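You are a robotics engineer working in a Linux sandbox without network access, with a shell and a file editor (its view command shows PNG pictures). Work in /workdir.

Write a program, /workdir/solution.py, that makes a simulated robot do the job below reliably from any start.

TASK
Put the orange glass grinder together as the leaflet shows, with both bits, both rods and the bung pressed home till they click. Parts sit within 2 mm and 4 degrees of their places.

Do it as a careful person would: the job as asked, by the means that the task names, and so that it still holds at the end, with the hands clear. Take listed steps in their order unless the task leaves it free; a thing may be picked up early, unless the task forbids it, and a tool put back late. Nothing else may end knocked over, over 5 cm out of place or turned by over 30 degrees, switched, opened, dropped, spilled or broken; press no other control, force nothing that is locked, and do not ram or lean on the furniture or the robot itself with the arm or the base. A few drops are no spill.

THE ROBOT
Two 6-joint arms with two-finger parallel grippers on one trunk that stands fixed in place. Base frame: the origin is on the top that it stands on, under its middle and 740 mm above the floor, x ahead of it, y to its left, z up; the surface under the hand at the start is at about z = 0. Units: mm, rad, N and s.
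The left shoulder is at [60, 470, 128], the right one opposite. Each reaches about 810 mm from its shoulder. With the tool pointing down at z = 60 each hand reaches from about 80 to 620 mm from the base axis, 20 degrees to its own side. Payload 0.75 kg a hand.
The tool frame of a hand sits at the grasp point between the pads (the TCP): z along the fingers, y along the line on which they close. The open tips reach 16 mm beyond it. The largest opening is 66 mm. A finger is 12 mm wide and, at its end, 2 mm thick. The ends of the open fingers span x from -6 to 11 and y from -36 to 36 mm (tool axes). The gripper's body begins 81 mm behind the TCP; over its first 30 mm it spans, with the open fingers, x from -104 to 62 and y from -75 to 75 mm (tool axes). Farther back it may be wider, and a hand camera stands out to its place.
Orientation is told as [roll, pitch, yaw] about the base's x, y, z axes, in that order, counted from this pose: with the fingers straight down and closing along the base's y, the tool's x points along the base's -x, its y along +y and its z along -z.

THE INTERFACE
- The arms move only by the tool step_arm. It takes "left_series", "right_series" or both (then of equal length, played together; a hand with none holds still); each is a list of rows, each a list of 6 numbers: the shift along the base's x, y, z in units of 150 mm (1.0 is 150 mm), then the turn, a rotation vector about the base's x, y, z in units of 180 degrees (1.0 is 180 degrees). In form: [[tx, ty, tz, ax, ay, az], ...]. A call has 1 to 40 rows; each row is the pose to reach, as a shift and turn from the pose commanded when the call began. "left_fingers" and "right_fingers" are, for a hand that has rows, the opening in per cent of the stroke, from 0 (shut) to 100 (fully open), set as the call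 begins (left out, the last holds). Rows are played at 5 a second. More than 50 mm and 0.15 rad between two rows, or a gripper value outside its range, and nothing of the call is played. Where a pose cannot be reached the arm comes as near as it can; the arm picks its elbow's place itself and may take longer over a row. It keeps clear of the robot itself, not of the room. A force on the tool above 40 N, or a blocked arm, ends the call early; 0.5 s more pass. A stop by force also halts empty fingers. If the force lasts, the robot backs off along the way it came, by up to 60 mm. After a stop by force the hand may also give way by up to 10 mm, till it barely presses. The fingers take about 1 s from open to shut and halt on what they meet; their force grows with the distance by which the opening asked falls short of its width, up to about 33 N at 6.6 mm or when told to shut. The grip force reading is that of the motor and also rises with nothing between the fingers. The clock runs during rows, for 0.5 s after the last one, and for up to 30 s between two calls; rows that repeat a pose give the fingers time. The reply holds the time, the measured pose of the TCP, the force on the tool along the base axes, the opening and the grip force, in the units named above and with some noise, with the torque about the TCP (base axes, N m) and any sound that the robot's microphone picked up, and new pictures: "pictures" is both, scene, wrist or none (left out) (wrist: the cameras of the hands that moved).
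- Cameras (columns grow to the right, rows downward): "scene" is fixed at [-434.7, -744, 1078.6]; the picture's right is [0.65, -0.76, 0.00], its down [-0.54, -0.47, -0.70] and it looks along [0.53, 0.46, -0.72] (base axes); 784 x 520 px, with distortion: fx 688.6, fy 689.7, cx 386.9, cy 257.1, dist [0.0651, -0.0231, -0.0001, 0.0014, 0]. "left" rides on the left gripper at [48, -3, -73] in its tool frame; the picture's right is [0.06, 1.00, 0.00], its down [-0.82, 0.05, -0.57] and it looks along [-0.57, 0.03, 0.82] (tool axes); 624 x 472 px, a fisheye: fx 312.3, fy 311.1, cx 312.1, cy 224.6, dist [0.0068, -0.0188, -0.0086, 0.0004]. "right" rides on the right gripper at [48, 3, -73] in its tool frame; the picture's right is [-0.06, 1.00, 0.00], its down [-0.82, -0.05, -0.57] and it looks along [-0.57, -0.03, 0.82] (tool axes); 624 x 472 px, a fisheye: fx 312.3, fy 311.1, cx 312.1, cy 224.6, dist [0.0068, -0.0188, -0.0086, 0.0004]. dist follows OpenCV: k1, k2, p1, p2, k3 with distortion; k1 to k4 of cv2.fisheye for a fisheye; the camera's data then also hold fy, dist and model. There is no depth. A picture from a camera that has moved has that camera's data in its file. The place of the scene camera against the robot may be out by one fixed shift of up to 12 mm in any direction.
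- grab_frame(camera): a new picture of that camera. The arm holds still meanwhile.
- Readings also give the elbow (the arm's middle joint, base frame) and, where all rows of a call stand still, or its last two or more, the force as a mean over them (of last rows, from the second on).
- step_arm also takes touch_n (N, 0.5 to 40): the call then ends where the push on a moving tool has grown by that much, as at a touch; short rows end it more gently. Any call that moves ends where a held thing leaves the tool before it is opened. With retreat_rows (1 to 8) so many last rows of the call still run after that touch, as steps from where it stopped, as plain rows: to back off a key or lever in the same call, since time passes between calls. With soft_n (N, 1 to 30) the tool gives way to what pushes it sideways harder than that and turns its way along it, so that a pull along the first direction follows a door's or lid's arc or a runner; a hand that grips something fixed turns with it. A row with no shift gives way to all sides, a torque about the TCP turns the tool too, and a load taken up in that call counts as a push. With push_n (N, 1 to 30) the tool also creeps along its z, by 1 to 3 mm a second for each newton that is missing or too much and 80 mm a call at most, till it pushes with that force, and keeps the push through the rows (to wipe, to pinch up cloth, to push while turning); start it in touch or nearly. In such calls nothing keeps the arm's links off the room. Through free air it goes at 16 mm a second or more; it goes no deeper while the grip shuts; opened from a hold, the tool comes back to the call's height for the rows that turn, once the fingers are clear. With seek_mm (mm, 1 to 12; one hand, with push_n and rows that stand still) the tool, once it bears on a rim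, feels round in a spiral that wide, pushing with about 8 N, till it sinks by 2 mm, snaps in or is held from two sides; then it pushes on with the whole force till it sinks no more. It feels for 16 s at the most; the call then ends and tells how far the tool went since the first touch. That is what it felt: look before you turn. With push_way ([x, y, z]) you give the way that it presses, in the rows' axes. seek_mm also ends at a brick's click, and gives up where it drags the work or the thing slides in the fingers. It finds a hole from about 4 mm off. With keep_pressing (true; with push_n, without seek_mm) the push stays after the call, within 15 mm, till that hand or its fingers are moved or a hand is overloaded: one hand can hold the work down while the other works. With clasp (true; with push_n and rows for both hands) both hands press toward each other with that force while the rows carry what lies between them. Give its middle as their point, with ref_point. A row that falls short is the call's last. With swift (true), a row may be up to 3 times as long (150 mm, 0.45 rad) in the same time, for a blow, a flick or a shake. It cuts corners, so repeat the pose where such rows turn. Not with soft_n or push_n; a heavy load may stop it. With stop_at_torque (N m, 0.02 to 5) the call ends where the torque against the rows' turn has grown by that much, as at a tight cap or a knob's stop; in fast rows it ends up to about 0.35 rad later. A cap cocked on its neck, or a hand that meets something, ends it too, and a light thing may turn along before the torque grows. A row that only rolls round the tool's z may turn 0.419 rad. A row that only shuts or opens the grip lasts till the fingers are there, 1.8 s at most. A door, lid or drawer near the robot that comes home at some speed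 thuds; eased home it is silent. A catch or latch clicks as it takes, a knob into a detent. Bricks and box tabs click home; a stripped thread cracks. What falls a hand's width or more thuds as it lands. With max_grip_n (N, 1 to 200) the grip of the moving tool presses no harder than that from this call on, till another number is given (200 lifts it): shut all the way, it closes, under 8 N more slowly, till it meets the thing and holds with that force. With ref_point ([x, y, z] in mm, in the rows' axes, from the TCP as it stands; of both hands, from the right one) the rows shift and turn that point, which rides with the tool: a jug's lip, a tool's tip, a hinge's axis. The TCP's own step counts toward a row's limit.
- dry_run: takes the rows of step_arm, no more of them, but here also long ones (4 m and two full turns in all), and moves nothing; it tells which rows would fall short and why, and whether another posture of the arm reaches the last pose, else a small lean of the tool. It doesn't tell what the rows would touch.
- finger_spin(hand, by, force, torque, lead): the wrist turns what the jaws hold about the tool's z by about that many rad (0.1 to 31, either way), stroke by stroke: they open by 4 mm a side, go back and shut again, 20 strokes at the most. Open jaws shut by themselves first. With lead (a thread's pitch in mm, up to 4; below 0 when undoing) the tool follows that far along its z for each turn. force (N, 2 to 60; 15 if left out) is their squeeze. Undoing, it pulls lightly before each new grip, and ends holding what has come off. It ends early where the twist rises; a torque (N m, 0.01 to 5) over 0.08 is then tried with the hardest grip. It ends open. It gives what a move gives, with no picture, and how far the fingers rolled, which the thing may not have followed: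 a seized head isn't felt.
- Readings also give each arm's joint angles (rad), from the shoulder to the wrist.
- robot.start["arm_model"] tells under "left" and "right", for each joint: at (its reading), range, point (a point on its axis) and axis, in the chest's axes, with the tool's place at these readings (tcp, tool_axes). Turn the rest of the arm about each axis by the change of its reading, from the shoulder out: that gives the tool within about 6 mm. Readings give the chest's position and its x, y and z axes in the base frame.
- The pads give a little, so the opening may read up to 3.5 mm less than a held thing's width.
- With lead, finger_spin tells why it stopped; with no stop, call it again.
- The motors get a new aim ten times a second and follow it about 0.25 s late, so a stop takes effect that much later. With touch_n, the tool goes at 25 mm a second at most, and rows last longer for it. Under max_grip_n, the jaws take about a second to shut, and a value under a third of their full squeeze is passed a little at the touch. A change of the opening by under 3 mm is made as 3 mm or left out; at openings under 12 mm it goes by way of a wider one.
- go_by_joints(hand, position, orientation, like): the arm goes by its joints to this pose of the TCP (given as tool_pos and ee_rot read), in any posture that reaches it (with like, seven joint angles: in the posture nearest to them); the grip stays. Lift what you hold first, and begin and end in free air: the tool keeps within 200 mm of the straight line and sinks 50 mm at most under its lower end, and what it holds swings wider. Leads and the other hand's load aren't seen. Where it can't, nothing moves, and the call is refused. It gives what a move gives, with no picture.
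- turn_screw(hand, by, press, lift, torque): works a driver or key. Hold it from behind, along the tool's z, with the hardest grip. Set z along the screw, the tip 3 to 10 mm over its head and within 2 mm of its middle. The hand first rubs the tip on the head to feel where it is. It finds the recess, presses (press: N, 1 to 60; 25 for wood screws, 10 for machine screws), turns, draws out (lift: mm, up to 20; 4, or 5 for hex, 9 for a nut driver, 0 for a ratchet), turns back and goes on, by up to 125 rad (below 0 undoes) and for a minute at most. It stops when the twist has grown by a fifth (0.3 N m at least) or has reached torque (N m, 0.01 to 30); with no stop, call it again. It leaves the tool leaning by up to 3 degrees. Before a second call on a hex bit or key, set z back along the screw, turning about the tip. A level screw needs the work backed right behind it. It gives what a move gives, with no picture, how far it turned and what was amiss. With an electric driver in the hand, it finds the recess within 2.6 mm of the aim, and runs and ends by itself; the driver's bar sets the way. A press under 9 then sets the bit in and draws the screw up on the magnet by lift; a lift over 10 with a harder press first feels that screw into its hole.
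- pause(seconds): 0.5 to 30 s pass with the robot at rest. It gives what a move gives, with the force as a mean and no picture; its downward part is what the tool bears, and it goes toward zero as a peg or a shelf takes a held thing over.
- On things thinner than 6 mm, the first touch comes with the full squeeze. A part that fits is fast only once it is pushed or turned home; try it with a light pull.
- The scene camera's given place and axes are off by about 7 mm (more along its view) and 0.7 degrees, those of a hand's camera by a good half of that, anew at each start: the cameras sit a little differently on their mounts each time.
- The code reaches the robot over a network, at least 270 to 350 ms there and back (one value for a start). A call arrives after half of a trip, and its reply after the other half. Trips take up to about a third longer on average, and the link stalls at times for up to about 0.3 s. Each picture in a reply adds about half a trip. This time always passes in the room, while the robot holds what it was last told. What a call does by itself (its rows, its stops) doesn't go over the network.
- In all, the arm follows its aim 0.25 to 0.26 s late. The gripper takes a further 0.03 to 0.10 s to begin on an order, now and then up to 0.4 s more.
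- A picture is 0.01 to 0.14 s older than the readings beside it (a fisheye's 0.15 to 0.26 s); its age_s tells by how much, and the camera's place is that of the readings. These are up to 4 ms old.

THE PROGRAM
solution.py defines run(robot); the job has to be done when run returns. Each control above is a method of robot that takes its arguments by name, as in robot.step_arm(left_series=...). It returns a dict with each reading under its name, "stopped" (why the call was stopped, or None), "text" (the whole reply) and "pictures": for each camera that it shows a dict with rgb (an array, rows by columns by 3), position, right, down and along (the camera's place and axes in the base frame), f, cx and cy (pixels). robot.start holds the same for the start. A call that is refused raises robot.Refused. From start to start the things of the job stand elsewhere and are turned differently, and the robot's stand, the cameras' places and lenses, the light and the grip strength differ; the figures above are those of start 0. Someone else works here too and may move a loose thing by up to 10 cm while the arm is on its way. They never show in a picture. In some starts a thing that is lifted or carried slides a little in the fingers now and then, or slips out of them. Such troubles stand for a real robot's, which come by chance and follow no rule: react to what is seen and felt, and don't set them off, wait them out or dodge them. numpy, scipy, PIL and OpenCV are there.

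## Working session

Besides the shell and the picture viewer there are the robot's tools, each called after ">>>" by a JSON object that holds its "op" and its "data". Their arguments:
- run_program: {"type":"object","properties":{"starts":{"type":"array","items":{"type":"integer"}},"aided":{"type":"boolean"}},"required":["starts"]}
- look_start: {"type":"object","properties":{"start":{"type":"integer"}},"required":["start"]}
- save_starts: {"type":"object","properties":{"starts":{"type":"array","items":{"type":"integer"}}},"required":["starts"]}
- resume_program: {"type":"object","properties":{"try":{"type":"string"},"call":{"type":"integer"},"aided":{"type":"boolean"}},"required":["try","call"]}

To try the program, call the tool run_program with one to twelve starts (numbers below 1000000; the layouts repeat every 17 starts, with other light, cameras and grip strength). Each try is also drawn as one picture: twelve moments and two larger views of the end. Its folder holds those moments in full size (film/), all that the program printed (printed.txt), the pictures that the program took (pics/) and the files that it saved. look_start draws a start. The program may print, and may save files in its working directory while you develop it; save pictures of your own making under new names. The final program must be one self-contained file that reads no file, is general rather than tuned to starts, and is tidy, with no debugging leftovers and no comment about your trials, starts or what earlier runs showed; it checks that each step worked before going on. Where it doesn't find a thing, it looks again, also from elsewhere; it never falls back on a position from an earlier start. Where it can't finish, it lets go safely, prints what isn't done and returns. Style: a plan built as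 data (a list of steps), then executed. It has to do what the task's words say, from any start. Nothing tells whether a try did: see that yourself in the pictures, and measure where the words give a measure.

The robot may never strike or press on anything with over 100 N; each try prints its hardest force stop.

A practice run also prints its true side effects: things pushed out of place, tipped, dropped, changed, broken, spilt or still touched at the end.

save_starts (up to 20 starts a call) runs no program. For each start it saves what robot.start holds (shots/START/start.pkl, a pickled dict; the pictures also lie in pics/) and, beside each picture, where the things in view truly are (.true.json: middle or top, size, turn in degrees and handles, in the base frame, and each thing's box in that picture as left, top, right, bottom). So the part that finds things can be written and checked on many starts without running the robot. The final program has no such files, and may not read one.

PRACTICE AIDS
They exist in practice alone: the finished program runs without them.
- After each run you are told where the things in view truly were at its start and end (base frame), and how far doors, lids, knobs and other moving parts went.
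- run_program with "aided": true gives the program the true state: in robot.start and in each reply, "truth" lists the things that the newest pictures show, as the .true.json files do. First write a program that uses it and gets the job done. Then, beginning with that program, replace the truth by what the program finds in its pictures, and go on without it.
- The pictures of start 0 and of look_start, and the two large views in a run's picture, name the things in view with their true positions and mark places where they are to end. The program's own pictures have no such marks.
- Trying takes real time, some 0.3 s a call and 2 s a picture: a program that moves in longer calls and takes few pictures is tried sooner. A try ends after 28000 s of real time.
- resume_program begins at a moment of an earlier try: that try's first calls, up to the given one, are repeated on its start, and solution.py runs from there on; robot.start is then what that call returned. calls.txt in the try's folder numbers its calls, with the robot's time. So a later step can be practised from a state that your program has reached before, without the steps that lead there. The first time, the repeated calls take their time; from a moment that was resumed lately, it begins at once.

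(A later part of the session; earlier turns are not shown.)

```bash
cd /workdir/dev; cat p70_rig.py p75_grips.py
```

```text
# ------------------------------------------------------------------ moving and looking

PARKED = over(0, 230, 320)
LOOKOUTS = [(40, 200, 0), (55, 400, 0), (95, 200, 0), (10, 400, 0), (35, 350, 20), (-15, 200, 0), (75, 330, 0)]  # waist, reach, lean


class Trouble(Exception):
    """Something went otherwise than meant."""


def raised(T, height):
    return frame(EZ * height) @ T


def steering(T, goal):
    """A small shift (x, y, turn about z) that takes a frame most of the way to a pose near it."""
    error = (np.kron(np.eye(2), T[:3, :3]) @ offset(T, goal))[[0, 1, 5]]
    return np.clip(0.75 * error, (-2, -2, -0.01), (2, 2, 0.01))


class Rig:
    """The arms and their cameras, with all that is believed about the table."""

    def __init__(self, robot):
        self.robot, self.arms = robot, {hand: Arm(robot, hand) for hand in HANDS}
        self.belief = Belief(self.arms.values())
        self.table, self.shunned = {hand: [] for hand in HANDS}, {hand: [] for hand in HANDS}
        self.grips, self.pictures, self.twists = {}, {}, itertools.cycle((0, 0.5, -0.5))
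        self.fast, self.done = set(), set()  # the parts that have clicked, and those that were seen to sit well
        for hand, arm in self.arms.items():
            mount = camera_mount([Picture(robot.start["pictures"][hand])], arm.side, arm.opening)
            self.belief.place(hand + " camera", mount, hand, spread(0.3, 0.3, 0.3, 0.2, 0.2, 0.2))

    def held(self, hand):
        return next((name for name in self.belief.things() if self.belief.parent[name] == hand), None)

    def holder(self, name):
        parent = self.belief.parent.get(name)
        return parent if parent in HANDS else None

    @staticmethod
    def nearer_hand(spot):
        return HANDS[int(spot[1] < 0)]

    def room(self, hand, but=(), extra=(), other=None):
        """What the hand has to keep clear of, with the other arm where it is or at other joint angles."""
        arm = self.arms[HANDS[hand == "left"]]
        elbow, wrist, T = self.belief.links_at(arm.name, arm.joints if other is None else other)
        balls = [(*p, 55) for p in np.linspace(elbow, wrist, 5)] + [(*apply(T, (-20, 0, -125)), 115), (*apply(T, (0, 0, -35)), 62)]
        things = [(KINDS[name].shape, self.belief.where(name)) for name in self.belief.things()
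                  if name not in but and name != self.held(hand)]
        return Room(self.belief, hand, things + list(extra), np.array(balls))

    def spheres(self, hand, opening=0):
        """The hand and what it holds, as spheres in the tool's axes."""
        spheres, name = hand_spheres(max(opening, self.arms[hand].opening)), self.held(hand)
        if name:
            body = body_spheres(KINDS[name].shape)
            spheres = np.vstack([spheres, np.c_[apply(self.belief.where(name, hand), body[:, :3]), body[:, 3]]])
        return spheres

    def update(self, hand):
        """Takes in the arm's readings, and what was heard of the thing that it holds."""
        arm = self.arms[hand]
        self.belief.track(arm)
        while arm.heard:
            sound = arm.heard.pop(0)
            if "pop" in sound:
                self.fast.discard(self.held(hand))
            if "snap" in sound or "click" in sound:
                self.fast.add(self.held(hand))

    def follow(self, hand, path, **options):
        """Moves along the path of joint angles."""
        self.arms[hand].regain_aim()
        stopped = self.arms[hand].follow(path, **options)
        self.update(hand)
        if stopped:
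            raise Trouble(stopped)

    def play(self, hand, steps, **options):
        """Plays small steps of the joints from the present aim."""
        arm = self.arms[hand]
        stopped = arm.send(arm.aim + steps, **options)
        self.update(hand)
        return stopped

    def hold(self, hand, rows, **options):
        return self.play(hand, np.zeros((rows, 6)), **options)

    def ease(self, hand):
        """Takes the strain off the joints, so that the hand neither presses nor springs away when it lets go."""
        self.arms[hand].lose_aim()
        self.arms[hand].regain_aim()
        self.update(hand)
        self.belief.loosen(hand, self.belief.BEND / 2)

    def go(self, hand, goal, opening=None):
        """Travels through free air to these joint angles."""
        if np.abs(goal - self.arms[hand].joints).max() > 0.04:
            path = self.room(hand).route(self.arms[hand].joints, goal, self.spheres(hand, opening or 0))
            if path is None:
                raise Trouble(f"the {hand} arm has no free way")
            self.follow(hand, paced(path, 30 if self.held(hand) else 42), opening=opening)
        elif opening is not None:
            self.hold(hand, 4, opening=opening)

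    def slide(self, hand, name, pose, pace=6.0):
        """Moves the hand, or what it holds, straight to a pose at so many mm a row."""
        start = self.belief.where(name)
        d = offset(start, pose)
        rows = int(max(np.linalg.norm(d[:3]), 100 * np.linalg.norm(d[3:])) / pace) + 1
        poses = np.array([nudge(start, share * d) for share in np.r_[np.arange(1, rows) / (rows - 0.6), 1]])
        path = self.belief.joints_for(hand, poses @ self.belief.where(hand, name))
        if np.any((path < LOW) | (path > HIGH)) or np.abs(np.diff(np.vstack([self.arms[hand].joints, path]), axis=0)).max() > 0.4:
            raise Trouble(f"the {hand} arm can't go straight there")
        self.follow(hand, path)

    def lift(self, hand, height):
        self.slide(hand, hand, raised(self.belief.where(hand), height))

    def miss(self, name, pose):
        """How far the frame is from a pose: sideways and upward in mm, and turned in degrees."""
        T = self.belief.where(name)
        return np.linalg.norm((T - pose)[:2, 3]), (T - pose)[2, 3], np.linalg.norm(offset(T, pose)[3:]) / DEG

    def steps(self, hand, name, shifts, drop=0.0, push=0.0):
        """Turns of the aim that shift the frame by (x, y, turn about z), let it down by so many mm and make it press
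        straight down with so many N more. The shoulder and the elbow stick most, so they have no part in the shift."""
        b, fine = self.belief, [0, 3, 4, 5]
        rates = np.kron(np.eye(2), b.where(name)[:3, :3]) @ riding(b.where(name, hand)) @ jacobian(self.arms[hand].joints)
        weights = np.array([1, 1, 0.3, 30, 30, KINDS[name].size.max() / 2 if name in KINDS and KINDS[name].repeats else 10])
        steer = np.zeros((6, 6))
        steer[fine] = np.linalg.pinv(weights[:, None] * rates[:, fine], rcond=0.005) * weights
        return shifts @ steer[:, [0, 1, 5]].T + np.linalg.solve(rates, -drop * np.eye(6)[2]) - push * rates[2] / STIFFNESS

    def lower(self, hand, name, pose, within=None):
        """After a move downward: lets the hand, or what it holds, on down to a pose in small steps, steering
        it to within so many mm if that is asked. Tells whether it got there before something bore it."""
        lost = waits = 0
        while lost < (0.5 if self.arms[hand].force[2] > 9 else 4.5):
            sideways, height, _ = self.miss(name, pose)
            if height < 1 and (within is None or sideways < within or waits > 5):
                return True
            drop = 0 if height < 1 else min(height, np.clip(height / 4, 2.5, 7))
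            step = self.steps(hand, name, steering(self.belief.where(name), pose) * (within is not None), drop)
            stopped = self.play(hand, np.array([step, step]))
            if stopped:
                raise Trouble(stopped)
            lost, waits = max(0, lost + 0.7 * drop - (height - self.miss(name, pose)[1])), waits + (drop == 0)
        return False

    def close_in(self, hand, name, goal, top, last, look):
        """From the top height over a goal, comes down by sight till the hand, or what it holds, stands true at the last."""
        look()
        for start in ((top + last) / 2, last + 14, last + 14):
            for height in (start, last):
                fall = self.miss(name, raised(goal(), height))[1]
                self.slide(hand, name, raised(goal(), height))
                look()
            sideways, height, turned = self.miss(name, raised(goal(), last))
            print("   close", name, np.round((fall, sideways, height, turned), 2))  #D
            if fall > 4 and sideways < 3.5 and height > -5 and turned < 1.5:
                break

    def view(self, hand):
        """A new picture, with its colours set right by those of the table."""
        data = self.robot.grab_frame(camera=hand)["pictures"][hand]
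        if len(self.table[hand]) < 4:
            rgb = np.asarray(data["rgb"], float).reshape(-1, 3)[::7]
            self.table[hand].append(rgb[(rgb[:, 1] > 1.2 * rgb[:, 0] + 3) & (rgb[:, 2] > 1.15 * rgb[:, 0])])
        picture = Picture(data, COLOURS["table"][:3] / np.median(np.vstack(self.table[hand]), 0))
        opening = self.grips[hand].width if self.held(hand) else self.arms[hand].opening
        mask_fingers(picture, self.belief.pose[hand + " camera"], opening)
        self.pictures[hand] = picture
        return View(self.belief, hand, picture)

    def look(self, hand, wanted=()):
        """Takes a picture and learns from the wanted things and from the large ones near by."""
        view = self.view(hand)
        marks = [name for name in ("base", "grid", "pan", "stand") if name in self.belief.things() and name not in wanted]
        view.seen = [name for name in marks + list(wanted) if view.follow(name, 0.01 if name in wanted else 0.3)]
        return view

    def survey(self, wanted):
        """Looks over the table from ever more places till the wanted things are found anew, and then closely
        at the spots that might be them. Tells what is still missing."""
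        missing, hints, twist = [name for name in KINDS if name in wanted], [], next(self.twists) * np.eye(6)[5]

        def scan(hand, q):
            self.go(hand, q, None if self.held(hand) else 66)
            view = self.look(hand)
            missing[:] = [name for name in missing if not view.find(name)]
            return view.hints

        self.park()
        for (waist, reach, lean), (hand, arm) in itertools.product(LOOKOUTS, self.arms.items()):
            if missing:
                hints += scan(hand, over(-arm.side * waist, reach, 320, lean) + twist)
                if reach > 250:
                    self.go(hand, PARKED)
        visited = []
        for _, name, spot in sorted(hints, key=lambda hint: -hint[0]):
            if name in missing and len(visited) < 6 and all(np.linalg.norm(spot - other) > 50 for other in visited):
                hand = self.nearer_hand(spot)
                self.park(but=hand)
                q = self.viewpoint(hand, name, 170, PARKED, [], spot)
                if q is not None:
                    visited.append(spot)
                    scan(hand, q)
        self.park()
        return missing

    def park(self, but=None):
        for hand in HANDS:
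            if hand != but:
                self.go(hand, PARKED)

    def viewpoint(self, hand, name, distance, near, used, spot=None):
        """Joint angles with a free view of the thing, or of the spot where it might be; near to some and unlike those used."""
        b, room = self.belief, self.room(hand)
        spot, mount = apply(b.where(name), KINDS[name].middle) if spot is None else spot, b.pose[hand + " camera"]
        aimed = inverse(frame(apply(mount, (distance + 0.6 * KINDS[name].size.max()) * np.array([0, -0.27, 0.96]))))
        tools = np.array([frame(spot, turn(EZ * heading * DEG) @ turn(-EY * lean * DEG) @ DOWN) @ aimed
                          for heading, lean in itertools.product(range(0, 360, 15), (0, 15, 30, 45))])
        q, eyes = b.joints_for(hand, tools), (tools @ mount)[:, :3, 3]
        cost = strain(q) + 0.3 * np.abs(q - near).sum(1) + np.abs(tools[:, 2, 2] + 0.96)
        cost += np.where(room.clearance(q, self.spheres(hand, 66)) > 25, 0, np.inf)
        between = eyes[:, None] + np.linspace(0, 0.9, 16)[:, None] * (spot - eyes)[:, None]
        cost += 0.5 * np.maximum(0, 8 - self.room(hand, [name] + b.riders(name)).gaps(between, 0).min(1))
        for other in used:
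            cost += 3 * np.exp(-np.sum((q - other) ** 2, 1))
        return q[cost.argmin()] if np.isfinite(cost.min()) else None

    def vantage(self, hand, name, tool):
        """Joint angles that put the tool as near that pose as gives a fair view of the thing past what the hand holds."""
        b, held, rated = self.belief, self.held(hand), []
        shifts = np.array(list(itertools.product(range(-120, 121, 30), range(-120, 121, 30), (0, 40))))
        tools = np.array([frame(shift) @ tool for shift in shifts])
        q = b.joints_for(hand, tools)
        costs = np.linalg.norm(shifts, axis=1) / 200 + 0.2 * strain(q)
        costs += np.where(self.room(hand).clearance(q, self.spheres(hand)) > np.where(shifts.any(1), 15, -np.inf), 0, np.inf)
        for i in np.argsort(costs):
            if rated and costs[i] >= min(rated)[0]:
                break
            back = inverse(tools[i] @ b.pose[hand + " camera"])
            load = [(KINDS[held].shape, b.where(held, hand + " camera"))]
            share = Patch(self.pictures[hand], KINDS[name].shape, back @ b.where(name), load).rate()[2]
            rated.append((costs[i] + 3 * max(0, 0.4 - share), i))
        return q[min(rated)[1]]

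    def locate(self, hand, name, near=None):
        """Takes a close look at the thing, from near these joint angles; if it is no longer there, looks for it from elsewhere."""
        self.park(but=hand)
        b, used, near = self.belief, [], self.arms[hand].joints if near is None else near
        for attempt, distance in enumerate((150, 190, 280, 170, 230)):
            under = next((thing for thing in ("base", "stand") if name in b.riders(thing)), None)
            if attempt == 3 and self.survey([under if under == "stand" else name]):
                raise Trouble(f"can't find the {name}")
            q = self.viewpoint(hand, name, distance, near, used + self.shunned[hand])
            if q is None:
                continue
            used.append(q)
            self.go(hand, q, None if self.held(hand) else 66)
            before, view = b.where(name), self.look(hand, [name] if under else [])
            found = name in view.seen if under else view.find(name) or name in view.seen
            if found or under and (view.find(under) and view.follow(name, 0.01) or view.find(name)):
                if distance < 200 and np.linalg.norm((b.where(name) - before)[:3, 3]) < 40:
                    return
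                used = []
        if used:
            raise Trouble(f"can't get a close look at the {name}")



# ------------------------------------------------------------------ choosing how to take hold

class Grips:
    """Ways to hold a thing across one width, as tool poses in its axes: one row for each way, one column
    for each turn of the thing that leaves it looking the same. Endwise, the fingers close along its axis."""

    TILTS = [*np.arange(-60, 61, 7.5), -75, 75, -90, 90, -135, 135]

    def __init__(self, name, width, spots, headings, best_tilt=0, force=200, endwise=False):
        self.name, self.width, self.force, self.endwise = name, width, force, endwise
        self.opening, self.narrowest = min(width + 15, 66), max(width - 5, 0.4 * width)
        ways = list(itertools.product(spots, headings, [0] if endwise and not KINDS[name].repeats else self.TILTS))
        self.tools = np.array([KINDS[name].turns @ frame(spot[:3], turn(EX * endwise * 90 * DEG) @ turn(EZ * heading * DEG)
                                                         @ turn(EY * tilt * DEG) @ DOWN) @ inverse(PAD) for spot, heading, tilt in ways])
        self.cost = np.array([spot[3] + 0.8 * ((tilt - best_tilt) / 45) ** 2 + 0.02 * bool(best_tilt) * max(0, tilt + 8) for spot, _, tilt in ways])


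# Spots are x, y, z and how much worse they hold than the best one. A tilt below zero shows the camera a thing's side.
# A thing's first grips are the usual ones; the others are for where it may have fallen.
GRIPS = [
    Grips("pan", 2.75, [(0, 66.5, 14, 0), (0, -66.5, 14, 0)], (0, 180)),
    Grips("grid", 3.2, [(61.2, 0, 14, 0), (-61.2, 0, 14, 0)], (90, 270)),
    Grips("bung", 22, [(0, 0, 14.5, 0), (0, 0, 16.5, 0.3), (0, 0, 10, 2)], (0,), -10, force=18),
    Grips("bung", 19, [(0, 0, 9.5, 3)], (0, 180), force=18, endwise=True),
    Grips("sponge", 26, [(0, 0, 36, 0)], (90,), force=10),
    Grips("sponge", 13, [(0, 0, 36, 3)], (0,), force=10),
    Grips("sponge", 46, [(0, 0, 23, 3)], (0, 180), force=10, endwise=True),
    Grips("large bit", 19, [(0, 0, 13, 0), (0, 0, 16, 0.1)], (0,), -10),
    Grips("large bit", 22, [(0, 0, 11, 3)], (0, 180), endwise=True),
    Grips("small bit", 14, [(0, 0, 7.5, 0), (0, 0, 9.5, 0.2)], (0,), -10),
    Grips("small bit", 29, [(0, 0, 14.3, 3)], (0, 180), endwise=True),
    *[Grips(rod, 10, [(0, 0, 33, 0), (0, 0, 48, 0.3), (0, 0, 64, 0.6)], (0,), -20) for rod in ("first rod", "second rod")],
    Grips("shield", 5, [(0, 0, 93, 0), (25, 0, 93, 0.3), (-25, 0, 93, 0.3)], (0,)),
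    Grips("shield", 32, [(62, 0, 16, 3), (-62, 0, 16, 3)], (0, 180), endwise=True),
]


def grip_costs(rig, hand, grips, pose, tools, rise, other=PARKED):
    """For each of these ways to hold the thing at that pose and to rise from there: its cost and its best turn."""
    b, name, tools = rig.belief, grips.name, pose @ tools
    low, high = b.joints_for(hand, tools), b.joints_for(hand, raised(tools, rise))
    cost = np.maximum(strain(low), strain(high)) + np.where(np.abs(high - low).max(-1) < 1.0, 0, np.inf)
    for q in rig.shunned[hand]:
        cost += 0.1 + 0.4 * np.exp(-4 * np.sum((low - q) ** 2, -1))
    able = np.isfinite(cost) & (tools[..., 2, 2] < -0.4)
    cost[~able] = np.inf
    if able.any():
        spheres, room = hand_spheres(grips.opening), rig.room(hand, [name], [(KINDS[name].shape, pose)], other)
        stages = [low[able] + share * (high - low)[able] for share in (0, 0.15, 0.5)]
        near, far = (np.min([room.clearance(q, spheres[part]) for q in stages], 0) for part in (spheres[:, 2] > -10, spheres[:, 2] <= -10))
        others = rig.room(hand, [name], other=other)
        near = np.minimum(near, others.clearance(low[able], pad_edges(grips.width)))
        sight = np.linspace(b.pose[hand + " camera"][:, 3], PAD[:, 3], 16)[:-3] @ tools[able][:, :3].transpose(0, 2, 1)
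        cost[able] += np.clip(0.25 * (6 - others.gaps(sight, 0).min(1)), 0, 1.5)
        cost[able] += 0.1 * np.maximum(0, 3.5 - near) ** 2 + 0.04 * np.maximum(0, 5 - far) ** 2 + 3 * np.maximum(0, 0.5 - np.minimum(near, far))
        cost[able] += np.where(np.minimum(near, far) > -3, 0, np.inf)
    return cost.min(1), cost.argmin(1)


# A hand holds a thing with one of some grips and takes it to a stopover on the table or, if there is none, to its seat;
# there it has that spin about its own axis.
Carry = collections.namedtuple("Carry", "cost hand grips grip spin stopover", defaults=[np.inf] + [None] * 5)


def cheapest(carries):
    return min(carries, key=lambda carry: carry.cost, default=Carry())


def holds(rig, name, pose, rise, favoured=None):
    """The ways to take the thing at that pose, as (hand, grips, tools, costs, best turns); with no pose, the way it is held now."""
    if pose is None:
        hand = rig.holder(name)
        return [(hand, rig.grips[hand], (KINDS[name].turns @ rig.belief.where(hand, name))[None], 0, [0])]
    found = []
    for hand, grips in itertools.product(HANDS, [grips for grips in GRIPS if grips.name == name]):
        costs, turns = grip_costs(rig, hand, grips, pose, grips.tools, rise)
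        able = np.isfinite(costs)
        if able.any():
            found.append((hand, grips, grips.tools[able], (costs + grips.cost - 0.3 * (hand == favoured))[able], turns[able]))
    return found


def best_carry(rig, starts, goal, rise):
    """The best carry from one of these holds to a pose."""
    best = Carry()
    for hand, grips, tools, costs, first in starts:
        if np.min(costs) < best.cost:
            more, last = grip_costs(rig, hand, grips, goal, tools, rise)
            way = np.argmin(costs + more)
            grip = tools[way, first[way]]
            best = cheapest([best, Carry((costs + more)[way], hand, grips, grip, tools[way, last[way]] @ inverse(grip))])
    return best


def stopovers(rig, name):
    """Poses in which the thing could be set down on free spots of the table, upright or on its side."""
    kind, chosen = KINDS[name], []
    spots = np.array(list(itertools.product(range(80, 461, 20), range(-400, 401, 20), [10.0])))
    free = np.min([shape.distance(apply(back, spots)) for shape, back, *_ in rig.room("left", [name]).things], 0)
    free -= np.linalg.norm(kind.size[:2]) / 2
    for i in np.argsort(np.hypot(spots[:, 0] - 200, spots[:, 1]) - 3 * np.minimum(free, 70)):
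        if free[i] > 20 and len(chosen) < 5 and all(np.linalg.norm(spots[i] - spot) > 110 for spot in chosen):
            chosen.append(spots[i])
    rests = kind.rests[:1]
    if rig.holder(name) or rig.belief.where(name)[2, 2] < 0.3:
        rests += [rest for rest in kind.rests if abs(rest[2, 2]) < 0.1][:1]
    for rest, spot in itertools.product(rests, chosen):
        for yaw in np.arange(0, 360, 45) if rest[2, 2] < 0.9 else np.arange(0, 360 / kind.repeats, 30) if kind.repeats else [0]:
            yield frame(spot * (1, 1, 0), turn(EZ * yaw * DEG)) @ rest


def plan_carry(rig, name, seat, rise, favoured=None):
    """How to get the thing to its seat: with one grip if that goes well, or else by way of the table.
    With no seat, it is to be set down. The cost is infinite where there is no way."""
    held = rig.holder(name) is not None
    starts = holds(rig, name, None if held else rig.belief.where(name), rise, favoured)
    best = Carry() if seat is None else best_carry(rig, starts, seat, rise)
    for pose in stopovers(rig, name) if best.cost > (5 if held else 3.5) else ():
        first = best_carry(rig, starts, raised(pose, 10 * held), rise)
        if first.cost + 1.5 < best.cost:
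            onward = 3 * (1 - pose[2, 2]) if seat is None else min(20, best_carry(rig, holds(rig, name, pose, rise), seat, rise).cost)
            best = cheapest([best, first._replace(cost=first.cost + 1.5 + onward, stopover=raised(pose, 10 * held))])
    return best


def plan_handover(rig, name, seat, rise):
    """Joint angles with which the holding hand offers the thing upright, and the other hand's carry from there."""
    giver, grips = rig.holder(name), next(grips for grips in GRIPS if grips.name == name)
    taker, plans = HANDS[giver == "left"], []
    poses = np.array([frame((x, y, z), turn(EZ * yaw * DEG))
                      for x, y, z, yaw in itertools.product((160, 240, 320), (-160, -80, 0, 80, 160), (130, 200), range(0, 360, 20))])
    q = rig.belief.joints_for(giver, poses @ rig.belief.where(giver, name))
    costs = strain(q) + np.where(rig.room(giver).clearance(q, rig.spheres(giver)) > 30, 0, np.inf)
    onward = grips.cost + np.minimum(5, grip_costs(rig, taker, grips, seat, grips.tools, rise)[0])
    for i in np.argsort(costs)[:60]:
        more, turns = grip_costs(rig, taker, grips, poses[i], grips.tools, rise, q[i])
        way = np.argmin(more + onward)
        plans.append((q[i], Carry(costs[i] + (more + onward)[way], taker, grips, grips.tools[way, turns[way]])))
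    return min(plans, key=lambda plan: plan[1].cost)
```

```bash
cd /workdir/dev; cat p20_picture.py p30_hand.py; cat x_drop.py x_short.py x_log.py
```

```text
# ------------------------------------------------------------------ pictures


class Picture:
    """One picture of a fisheye camera with its lens; `clear` marks the pixels that show the room."""

    def __init__(self, data, gain=1.0):
        self.rgb, self.maps = (np.asarray(data["rgb"]) * np.float32(gain)).astype(np.float32), {}
        self.focal, self.centre = np.array([data["f"], data["fy"]]), np.array([data["cx"], data["cy"]])
        self.dist, self.up = data["dist"], np.array([data[axis][2] for axis in ("right", "down", "along")])
        v, u = np.indices(self.rgb.shape[:2])
        self.clear = np.pad(np.hypot(u - self.centre[0], v - self.centre[1])[3:-3, 3:-3] < 0.98 * self.focal[0], 3).astype(np.uint8)

    def bend(self, t):
        k, s = self.dist, t * t
        return t * (1 + s * (k[0] + s * (k[1] + s * (k[2] + s * k[3]))))

    def project(self, P):
        r = np.maximum(np.hypot(P[..., 0], P[..., 1]), 1e-9)
        return P[..., :2] * (self.bend(np.minimum(np.arctan2(r, P[..., 2]), 1.5)) / r)[..., None] * self.focal + self.centre

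    def rays(self, pixels):
        m = (np.asarray(pixels, float) - self.centre) / self.focal
        r = np.maximum(np.linalg.norm(m, axis=-1, keepdims=True), 1e-9)
        t = np.minimum(r, 1.4)
        for _ in range(6):
            t = np.minimum(t + r - self.bend(t), 1.5)
        return np.concatenate([m / r * np.sin(t), np.cos(t)], -1)

    def lit(self, colours, normals):
        """The colours that faces with these normals show: brass looks olive unless it faces up."""
        return np.where((colours == NAMES.index("olive")) & (normals @ self.up > 0.6), NAMES.index("brass"), colours)

    def cells(self, pixels):
        rows, columns = self.clear.shape
        return np.clip(pixels[..., 1] + 0.5, 0, rows - 1).astype(int), np.clip(pixels[..., 0] + 0.5, 0, columns - 1).astype(int)

    def shows(self, pixels):
        return self.clear[self.cells(pixels)] > 0

    def likeness(self, colour):
        """How much each pixel looks like that colour, from 0 to 1."""
        if colour not in self.maps:
            *rgb, darkest, lightest, play = COLOURS[colour]
            seen = cv2.GaussianBlur(self.rgb, (3, 3), 0.7)
            level = np.clip(seen @ np.ones(3, np.float32) / sum(rgb), darkest, lightest)
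            miss = np.log((seen + DARK) / (level[..., None] * np.float32(rgb) + DARK))
            redder, yellower = 1 / 0.15 / play, 1 / 0.2 / play
            miss = np.square(miss @ np.float32([[redder, 0, 2], [-redder, yellower, 2], [0, -yellower, 2]])) @ np.ones(3, np.float32)
            self.maps[colour] = 1 / (1 + miss ** 2)
        return self.maps[colour]

    def colours(self, pixels):
        pixels = pixels.astype(np.float32)
        return cv2.remap(self.rgb, pixels[..., 0], pixels[..., 1], cv2.INTER_CUBIC, borderMode=cv2.BORDER_REPLICATE)


class Outline:
    """The edges of a body that a picture should show, and the edges found near them.

    Steel may show with any contrast, and hardly at all where it mirrors the table that it lies on.
    Away from the bare table, a crease or any shiny face may show with any contrast; in a hand,
    either side of an edge may lie in shadow.
    """

    WEIGH = np.eye(3) - 0.4 / 3

    def __init__(self, picture, shape, T, others, parent):
        self.picture = picture
        points, tangents, inward, trust = shape.samples(inverse(T)[:3, 3])
        P = apply(T, points)
        pixels = picture.project(P)
        along = (picture.project(P + 0.1 * tangents @ T[:3, :3].T) - pixels) / 0.1
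        normals = unit(along) @ np.array([[0, 1], [-1, 0]])
        index = np.flatnonzero((trust > 0) & picture.shows(pixels))
        bodies = [(shape, T)] + others
        depth = cast_all(bodies, unit(P[index]), 0.2)[0]
        index = index[depth > np.linalg.norm(P[index], axis=1) - 0.3]
        sides = []
        for sign in (-1, 1):
            t, normal, colour = cast_all(bodies, picture.rays(pixels[index] + sign * 1.3 * normals[index]))
            shade = np.where(np.isinf(t), 0, np.log(0.6 + 0.4 * np.clip(normal @ picture.up, -0.3, 1)))
            sides.append((np.minimum(t, 1e4), TONES[picture.lit(colour, normal)] + shade[:, None], colour))
        change = sides[1][1] - sides[0][1]
        into = picture.project(P[index] + inward[index] @ T[:3, :3].T) - pixels[index]
        into = np.sum(into * normals[index], 1)
        printed = np.any(inward[index] != 0, axis=1)
        change[printed] = np.outer(np.sign(into[printed]), TONES[NAMES.index("grey")] - TONES[NAMES.index("white")])
        change = change @ self.WEIGH
        size = np.linalg.norm(change, axis=1)
        apart = np.abs(sides[1][0] - sides[0][0]) > 0.03 * sides[0][0]
        keep = np.where(printed, np.abs(into) > 0.6, (size > 0.08) | apart)
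        self.index = index = index[keep]
        self.points, self.normals, self.pixels = points[index], normals[index], pixels[index]
        shadows = np.outer(~printed, (0, -0.35, 0.35) if parent in HANDS else (0,))
        self.ways = unit(change[:, None] + shadows[..., None])[keep] * (size[keep] > 0.08)[:, None, None]
        self.size = size[keep]
        shiny = np.isin([sides[0][2], sides[1][2]], [NAMES.index(c) for c in (SHINY if parent else ["steel"])]).any(0)
        unsure = shiny | (sides[0][2] == sides[1][2]) & ~printed & (parent is not None)
        self.least = np.where((unsure | (size <= 0.08))[keep], 0.6, 0.25)[:, None]
        length = np.linalg.norm(along[index], axis=1) * min(shape.pitch, 3.0)
        mirrored = (shiny & (np.minimum(sides[0][2], sides[1][2]) == NAMES.index("table")))[keep] & (parent is None)
        self.weight = trust[index] * np.minimum(1, length / 4) * np.clip(self.size / 0.4, 0.3, 1) * np.where(mirrored, 0.4, 1)
        self.slopes = self.derivative(T)

    def derivative(self, T):
        """Pixels that each point moves across its edge for a nudge of the body."""
        P = apply(T, self.points)
        moves = [self.picture.project(P + 0.05 * T[:3, k]) - self.picture.project(P - 0.05 * T[:3, k]) for k in range(3)]
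        shift = np.stack([np.sum(m * self.normals, 1) for m in moves], 1) / 0.1
        return np.c_[shift, np.cross(self.points, shift)]

    def search(self, reach, count=4):
        """Keeps the best edges within reach pixels of each point: their offsets and strengths."""
        steps = np.arange(-np.ceil(reach) - 3, np.ceil(reach) + 3.1, 0.5)
        spots = self.pixels[:, None] + steps[:, None] * self.normals[:, None]
        along = (self.normals @ np.array([[0, -1], [1, 0]]))[:, None]
        profile = sum(self.picture.colours(spots + k * along) for k in (-1.1, 0, 1.1)) / 3
        slope = gaussian_filter1d(profile, 1.3, axis=1, order=1) * 2
        level = np.maximum(gaussian_filter1d(profile, 4, axis=1), 0) + DARK
        relative = (slope / level) @ self.WEIGH
        signed = np.einsum("nsc,nkc->nsk", relative, self.ways).max(2)
        whole = np.linalg.norm(relative, axis=2)
        strength = np.maximum(signed, 0) / np.maximum(whole, 1e-6)
        strength = self.least + (1 - self.least) * strength ** 2
        strength *= whole ** 2 / (whole ** 2 + (0.025 + 0.04 * self.size[:, None]) ** 2)
        sharp = np.linalg.norm(gaussian_filter1d((np.maximum(profile, 0) / 100) ** 2, 1.3, axis=1, order=1), axis=2)
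        a, b, c = sharp[:, :-2], sharp[:, 1:-1], sharp[:, 2:]
        peak = (b > a) & (b >= c) & self.picture.shows(spots[:, 1:-1]) & (np.abs(steps[1:-1]) <= reach)
        where = steps[1:-1] + 0.25 * (a - c) / np.minimum(a - 2 * b + c, -1e-9)
        strength = strength[:, 1:-1] * peak
        best = np.argsort(-strength, axis=1)[:, :count]
        self.found = np.take_along_axis(where, best, 1)
        self.strength = np.take_along_axis(strength, best, 1)

    def match(self, moved, sigma):
        """For points moved by so many pixels: the gap to the best edge, and how well it agrees."""
        gaps = self.found - moved[..., None]
        merit = self.strength * np.exp(-0.5 * (gaps / sigma) ** 2)
        best = merit.argmax(-1)[..., None]
        return np.take_along_axis(gaps, best, -1)[..., 0], np.take_along_axis(merit, best, -1)[..., 0]


class Fit:
    """A body's pose in the camera, fitted to a picture from a guess with that covariance.

    `info` and `pull` are the normal equations of the picture alone, for a nudge of `pose`;
    `score` is the share of the expected edges that was found, `support` their amount, and
    `merit` that amount less something for those that are missing.
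    """

    NOISE = 0.55

    def __init__(self, picture, shape, guess, covariance, others=(), parent=None, slack=None, seed=0):
        self.pose, self.score, self.support, self.merit = guess, 0.0, 0.0, 0.0
        self.info, self.pull = np.zeros((6, 6)), np.zeros(6)
        prior = np.linalg.inv(covariance)
        for stage, sigma in enumerate((1.6, 1.1, 0.7, 0.6)):
            self.outline = o = Outline(picture, shape, self.pose, list(others), parent)
            if o.weight.sum() < 4:
                return
            d = np.zeros(6)
            if stage == 0:
                if slack:
                    covariance = np.linalg.inv(prior + o.slopes.T @ o.slopes / (len(o.slopes) * slack ** 2) * 3)
                doubt = np.sqrt(np.percentile(np.einsum("ni,ij,nj->n", o.slopes, covariance, o.slopes), 85))
                o.search(np.clip(3 * doubt, 4, 45), 4 if doubt < 4 else 7)
                d = self.explore(o, covariance, doubt, np.random.default_rng(seed))
            else:
                o.search(6 if stage == 1 else 3, 3)
            gone = offset(guess, self.pose)
            for _ in range(6):
                gap, merit = o.match(o.slopes @ d, sigma)
                weighted = o.slopes.T * (o.weight * merit / self.NOISE ** 2)
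                self.info, self.pull = weighted @ o.slopes, weighted @ gap
                step = np.linalg.solve(self.info + prior, self.pull - prior @ (gone + d))
                d, self.pull = d + step, self.pull - self.info @ step
            self.pose = nudge(self.pose, d)
        self.each = o.match(o.slopes @ d, 0.9)[1]  #D
        self.support = float(o.weight @ o.match(o.slopes @ d, 0.9)[1])
        self.score, self.merit = self.support / o.weight.sum(), self.support - 0.3 * o.weight.sum()

    @staticmethod
    def explore(o, covariance, doubt, rng):
        """The best nudge among many drawn from the covariance and then drawn closer together."""
        if doubt < 0.8:
            return np.zeros(6)
        pick = rng.permutation(len(o.weight))[:260]
        slopes, weight = o.slopes[pick], o.weight[pick] / o.weight[pick].sum()
        grid = np.arange(-60, 60.1, 0.5)
        gaps = o.found[pick, None] - grid[:, None]
        root = np.linalg.cholesky(covariance)
        draws = 1.3 * rng.standard_normal((2500 if doubt > 2.5 else 500, 6))
        draws[0] = 0
        sigma, scatter = max(1.5, 0.3 * doubt), 0.5
        for stage in range(7):
            table = np.max(o.strength[pick, None] * np.exp(-0.5 * (gaps / sigma) ** 2), axis=2)
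            cells = np.clip(np.rint(draws @ (slopes @ root).T * 2 + 120), 0, 240).astype(int)
            value = table[np.arange(len(pick)), cells] @ weight - 0.002 * np.sum(draws ** 2, 1)
            best = draws[np.argsort(-value)[:max(4, 40 >> stage // 2)]]
            draws = np.vstack([best, np.repeat(best, 800 // len(best), 0)])
            draws[len(best):] += scatter * rng.standard_normal((len(draws) - len(best), 6)) * rng.random((len(draws) - len(best), 1))
            sigma, scatter = max(1.1, 0.75 * sigma), 0.7 * scatter
        return root @ best[0]



class Patch:
    """Points on a body with their colours, and points just beside it that should lack these colours."""

    SPOTS = np.sin(np.random.default_rng(0).uniform(-1.9, 1.9, (420, 3)))

    def __init__(self, picture, shape, T, others=()):
        self.picture, self.pose = picture, T
        low, high = shape.bounds
        rim = np.clip(0.05 * max(high - low), 2.5, 12)
        rays = unit(apply(T, (low + high) / 2 + self.SPOTS * ((high - low) / 2 + rim)))
        depth, normal, colour = cast_all([(shape, T)], rays)
        beside, colour = np.isinf(depth), picture.lit(colour, normal)
        depth = np.where(beside, cast_all([(shape, T)], rays, -rim)[0], depth)
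        behind, _, backdrop = cast_all(others, rays)
        self.own = [NAMES[i] for i in np.unique(colour[~beside]) if np.mean(colour[~beside] == i) > 0.12]
        keep = np.isfinite(depth) & (depth < behind + rim * beside)
        keep &= ~beside | ~np.isin(backdrop, [NAMES.index(c) for c in self.own])
        self.share = np.sum(keep & ~beside) / max(1, np.sum(~beside))
        self.points = apply(inverse(T), rays[keep] * depth[keep, None])
        self.colour = np.where(beside, -1, colour)[keep]
        self.colour[(self.points[:, 2] > 130) & beside[keep]] = -2

    def judge(self, nudges):
        """For each nudge: its merit, how well the colours agree, and the share of the body in view."""
        R = self.pose[:3, :3] @ Rotation.from_rotvec(nudges[:, 3:]).as_matrix()
        P = self.points @ R.transpose(0, 2, 1) + apply(self.pose, nudges[:, :3])[:, None]
        v, u = self.picture.cells(self.picture.project(P.astype(np.float32)))
        shown, fits = self.picture.clear[v, u], np.zeros(u.shape)
        inside, beside = self.colour >= 0, self.colour == -1
        for i in np.unique(self.colour[inside]):
            fits[:, self.colour == i] = self.picture.likeness(NAMES[i])[v[:, self.colour == i], u[:, self.colour == i]]
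        for colour in self.own:
            fits[:, beside] = np.maximum(fits[:, beside], self.picture.likeness(colour)[v[:, beside], u[:, beside]])
        good, bad = (fits * shown) @ inside, (fits * shown) @ beside
        merit = (good - 0.45 * (shown @ inside.astype(float))) / (1 + inside.sum()) - 0.5 * bad / (1 + beside.sum())
        agreement = good / (1 + shown @ inside.astype(float)) * (1 - bad / (1 + shown @ beside.astype(float)))
        return merit, agreement, self.share * (shown @ inside.astype(float)) / (1 + inside.sum())

    def rate(self):
        return [float(v[0]) for v in self.judge(np.zeros((1, 6)))]

    def search(self, covariance, rounds=6):
        """The pose of most merit among many drawn from the covariance and then drawn closer together."""
        rng, root = np.random.default_rng(0), np.linalg.cholesky(covariance)
        draws, scatter = 1.3 * rng.standard_normal((300, 6)), 0.6
        draws[0] = 0
        for _ in range(rounds):
            value = self.judge(draws @ root.T)[0] - 0.002 * np.sum(draws ** 2, 1)
            best = draws[np.argsort(-value)[:6]]
            draws = np.vstack([best, np.repeat(best, 18, 0) + scatter * rng.standard_normal((108, 6)) * rng.random((108, 1))])
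            scatter *= 0.65
        return nudge(self.pose, root @ best[0])

# ------------------------------------------------------------------ the hand as its camera sees it

PAD = frame((2.5, 0, 11))  # the spot between the pads that takes hold of a thing, in the tool
# Corners of a finger in tool axes, y counted from the pad: tip (two), back, far edge, knuckle, root.
TIP_NEAR, TIP_FAR, BACK, FAR = (8.04, 0.24, 17.05), (-2.0, -0.2, 15.86), (15.86, 20.33, -25), (-25.55, 6.46, -48)
KNUCKLE = [(17.5, 26, -35), (28, 24, -48), (25.5, 27, -55), (17, 30, -73), (10, 30, -90), (-35, 6, -85), (-29, 7, -56)]


def finger_points(corners, side, opening):
    return (np.array(corners, float) + [0, opening / 2, 0]) * [1, side, 1]


def finger_shape(opening):
    shape = Shape(1.0)
    for side in (1, -1):
        for a, b, start, end, n, inward in ((TIP_NEAR, TIP_FAR, 0.2, 0.8, 5, side * EY), (TIP_NEAR, BACK, 0.08, 0.8, 30, -EX),
                                            (TIP_FAR, FAR, 0.04, 0.85, 40, side * EY)):
            a, b = finger_points([a, b], side, opening)
            shape.edge(a + np.outer(np.linspace(start, end, n), b - a), unit(b - a), 1.0, inward)
    return shape


def camera_mount(pictures, side, opening):
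    """Where the camera truly sits on the tool, from where its pictures show the fingers."""
    axes = [[0.06 * side, -0.8167, -0.574], [0.9982, 0.049 * side, 0.0344 * side], [0, -0.575, 0.8181]]
    drawn = frame((47.6, -3 * side, -73.1), Rotation.from_matrix(axes).as_matrix())
    fits = [Fit(picture, finger_shape(opening), inverse(drawn), spread(3, 3, 5, 0.25, 0.25, 0.25), seed=seed)
            for picture in pictures for seed in range(3)]
    return inverse(max(fits, key=lambda fit: fit.score).pose)


def mask_fingers(picture, mount, opening):
    """Takes the fingers and the gripper's body out of the picture's clear area."""
    covered = np.zeros_like(picture.clear)
    for side in (1, -1):
        corners = finger_points([FAR, TIP_FAR, TIP_NEAR, BACK] + KNUCKLE + [FAR], side, opening)
        path = np.concatenate([np.linspace(a, b, 8) for a, b in zip(corners, corners[1:])])
        cv2.fillPoly(covered, [np.rint(picture.project(apply(inverse(mount), path))).astype(np.int32)], 1)
    covered[425:] = 1
    picture.clear[cv2.dilate(covered, cv2.getStructuringElement(cv2.MORPH_ELLIPSE, (7, 7))) > 0] = 0


_follow = Rig.follow
DROP = {"sponge", "bung", "large bit", "small bit", "first rod", "second rod", "shield"}
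_rng = None
def follow(s, hand, path, **options):
    global _rng
    if _rng is None: _rng = np.random.default_rng(int(abs(s.robot.start["left_tool_pos"][0] * 10)))
    name = s.held(hand)
    if name in DROP and len(path) > 5 and _rng.random() < 0.55:
        DROP.discard(name)
        k = int(_rng.uniform(0.4, 0.9) * len(path)) + 1
        _follow(s, hand, path[:k], **options)
        print(f"{name}: DROPPED at {s.belief.where(name)[:3, 3].round()}")
        s.hold(hand, 3, opening=s.grips[hand].width + 3.5)
        s.hold(hand, 3, opening=s.grips[hand].width + 14)
        s.hold(hand, 7, opening=0)
        raise Trouble("let fall")
    return _follow(s, hand, path, **options)
Rig.follow = follow

PLAN = PLAN[-3:]
DROP = {"shield"}
ATTEMPTS = 5

import pickle, time, traceback, os
_run = run
class Recorder:
    def __init__(s, robot):
        s.robot, s.Refused, s.start, s.log = robot, robot.Refused, robot.start, []
    def pack(s, r):
        r = dict(r); r['pictures'] = {k: {**d, 'rgb': cv2.imencode('.png', d['rgb'])[1]} for k, d in (r.get('pictures') or {}).items()}
        return r
    def __getattr__(s, name):
        def call(**k):
            r = getattr(s.robot, name)(**k); s.log.append((name, k, s.pack(r))); return r
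        return call
_print = print
_views = []
_learn, _view, _sight = View.learn, Rig.view, View.sight
def learn(s, name, sight, limit=60):
    ok = _learn(s, name, sight, limit)
    px = s.picture.project(apply(sight.fit.pose, sight.fit.outline.points)) if sight.fit and hasattr(sight.fit, 'each') else None
    s.notes.append(dict(name=name, ok=ok, score=sight.score, agreement=sight.agreement, share=sight.share, support=sight.support, surprise=getattr(sight, 'surprise', -1), px=px,
        merit=None if px is None else sight.fit.each, pose=sight.fit.pose if sight.fit else None, info=sight.fit.info if sight.fit else None,
        where={n: s.belief.where(n) for n in s.belief.things() + [s.hand, s.camera]}, doubt=s.belief.doubt(name, s.hand)))
    return ok
def view(s, hand):
    v = _view(s, hand); v.notes = []; _views.append(dict(call=len(s.robot.log), hand=hand, notes=v.notes, held=s.held(hand))); return v
View.learn, Rig.view = learn, view
def run(robot):
    global print
    rec = Recorder(robot)
    notes = open('notes.txt', 'w')
    def print(*a):
        _print(f'[{len(rec.log)}]', *a, file=notes, flush=True)
        if not str(a[0]).startswith(' ') and len(a) < 5: _print(f'[{len(rec.log)}]', *a)
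    try: _run(rec)
    except Exception: _print(traceback.format_exc())
    pickle.dump(dict(start=rec.pack(robot.start), log=rec.log, views=_views), open('log.pkl', 'wb'))
```

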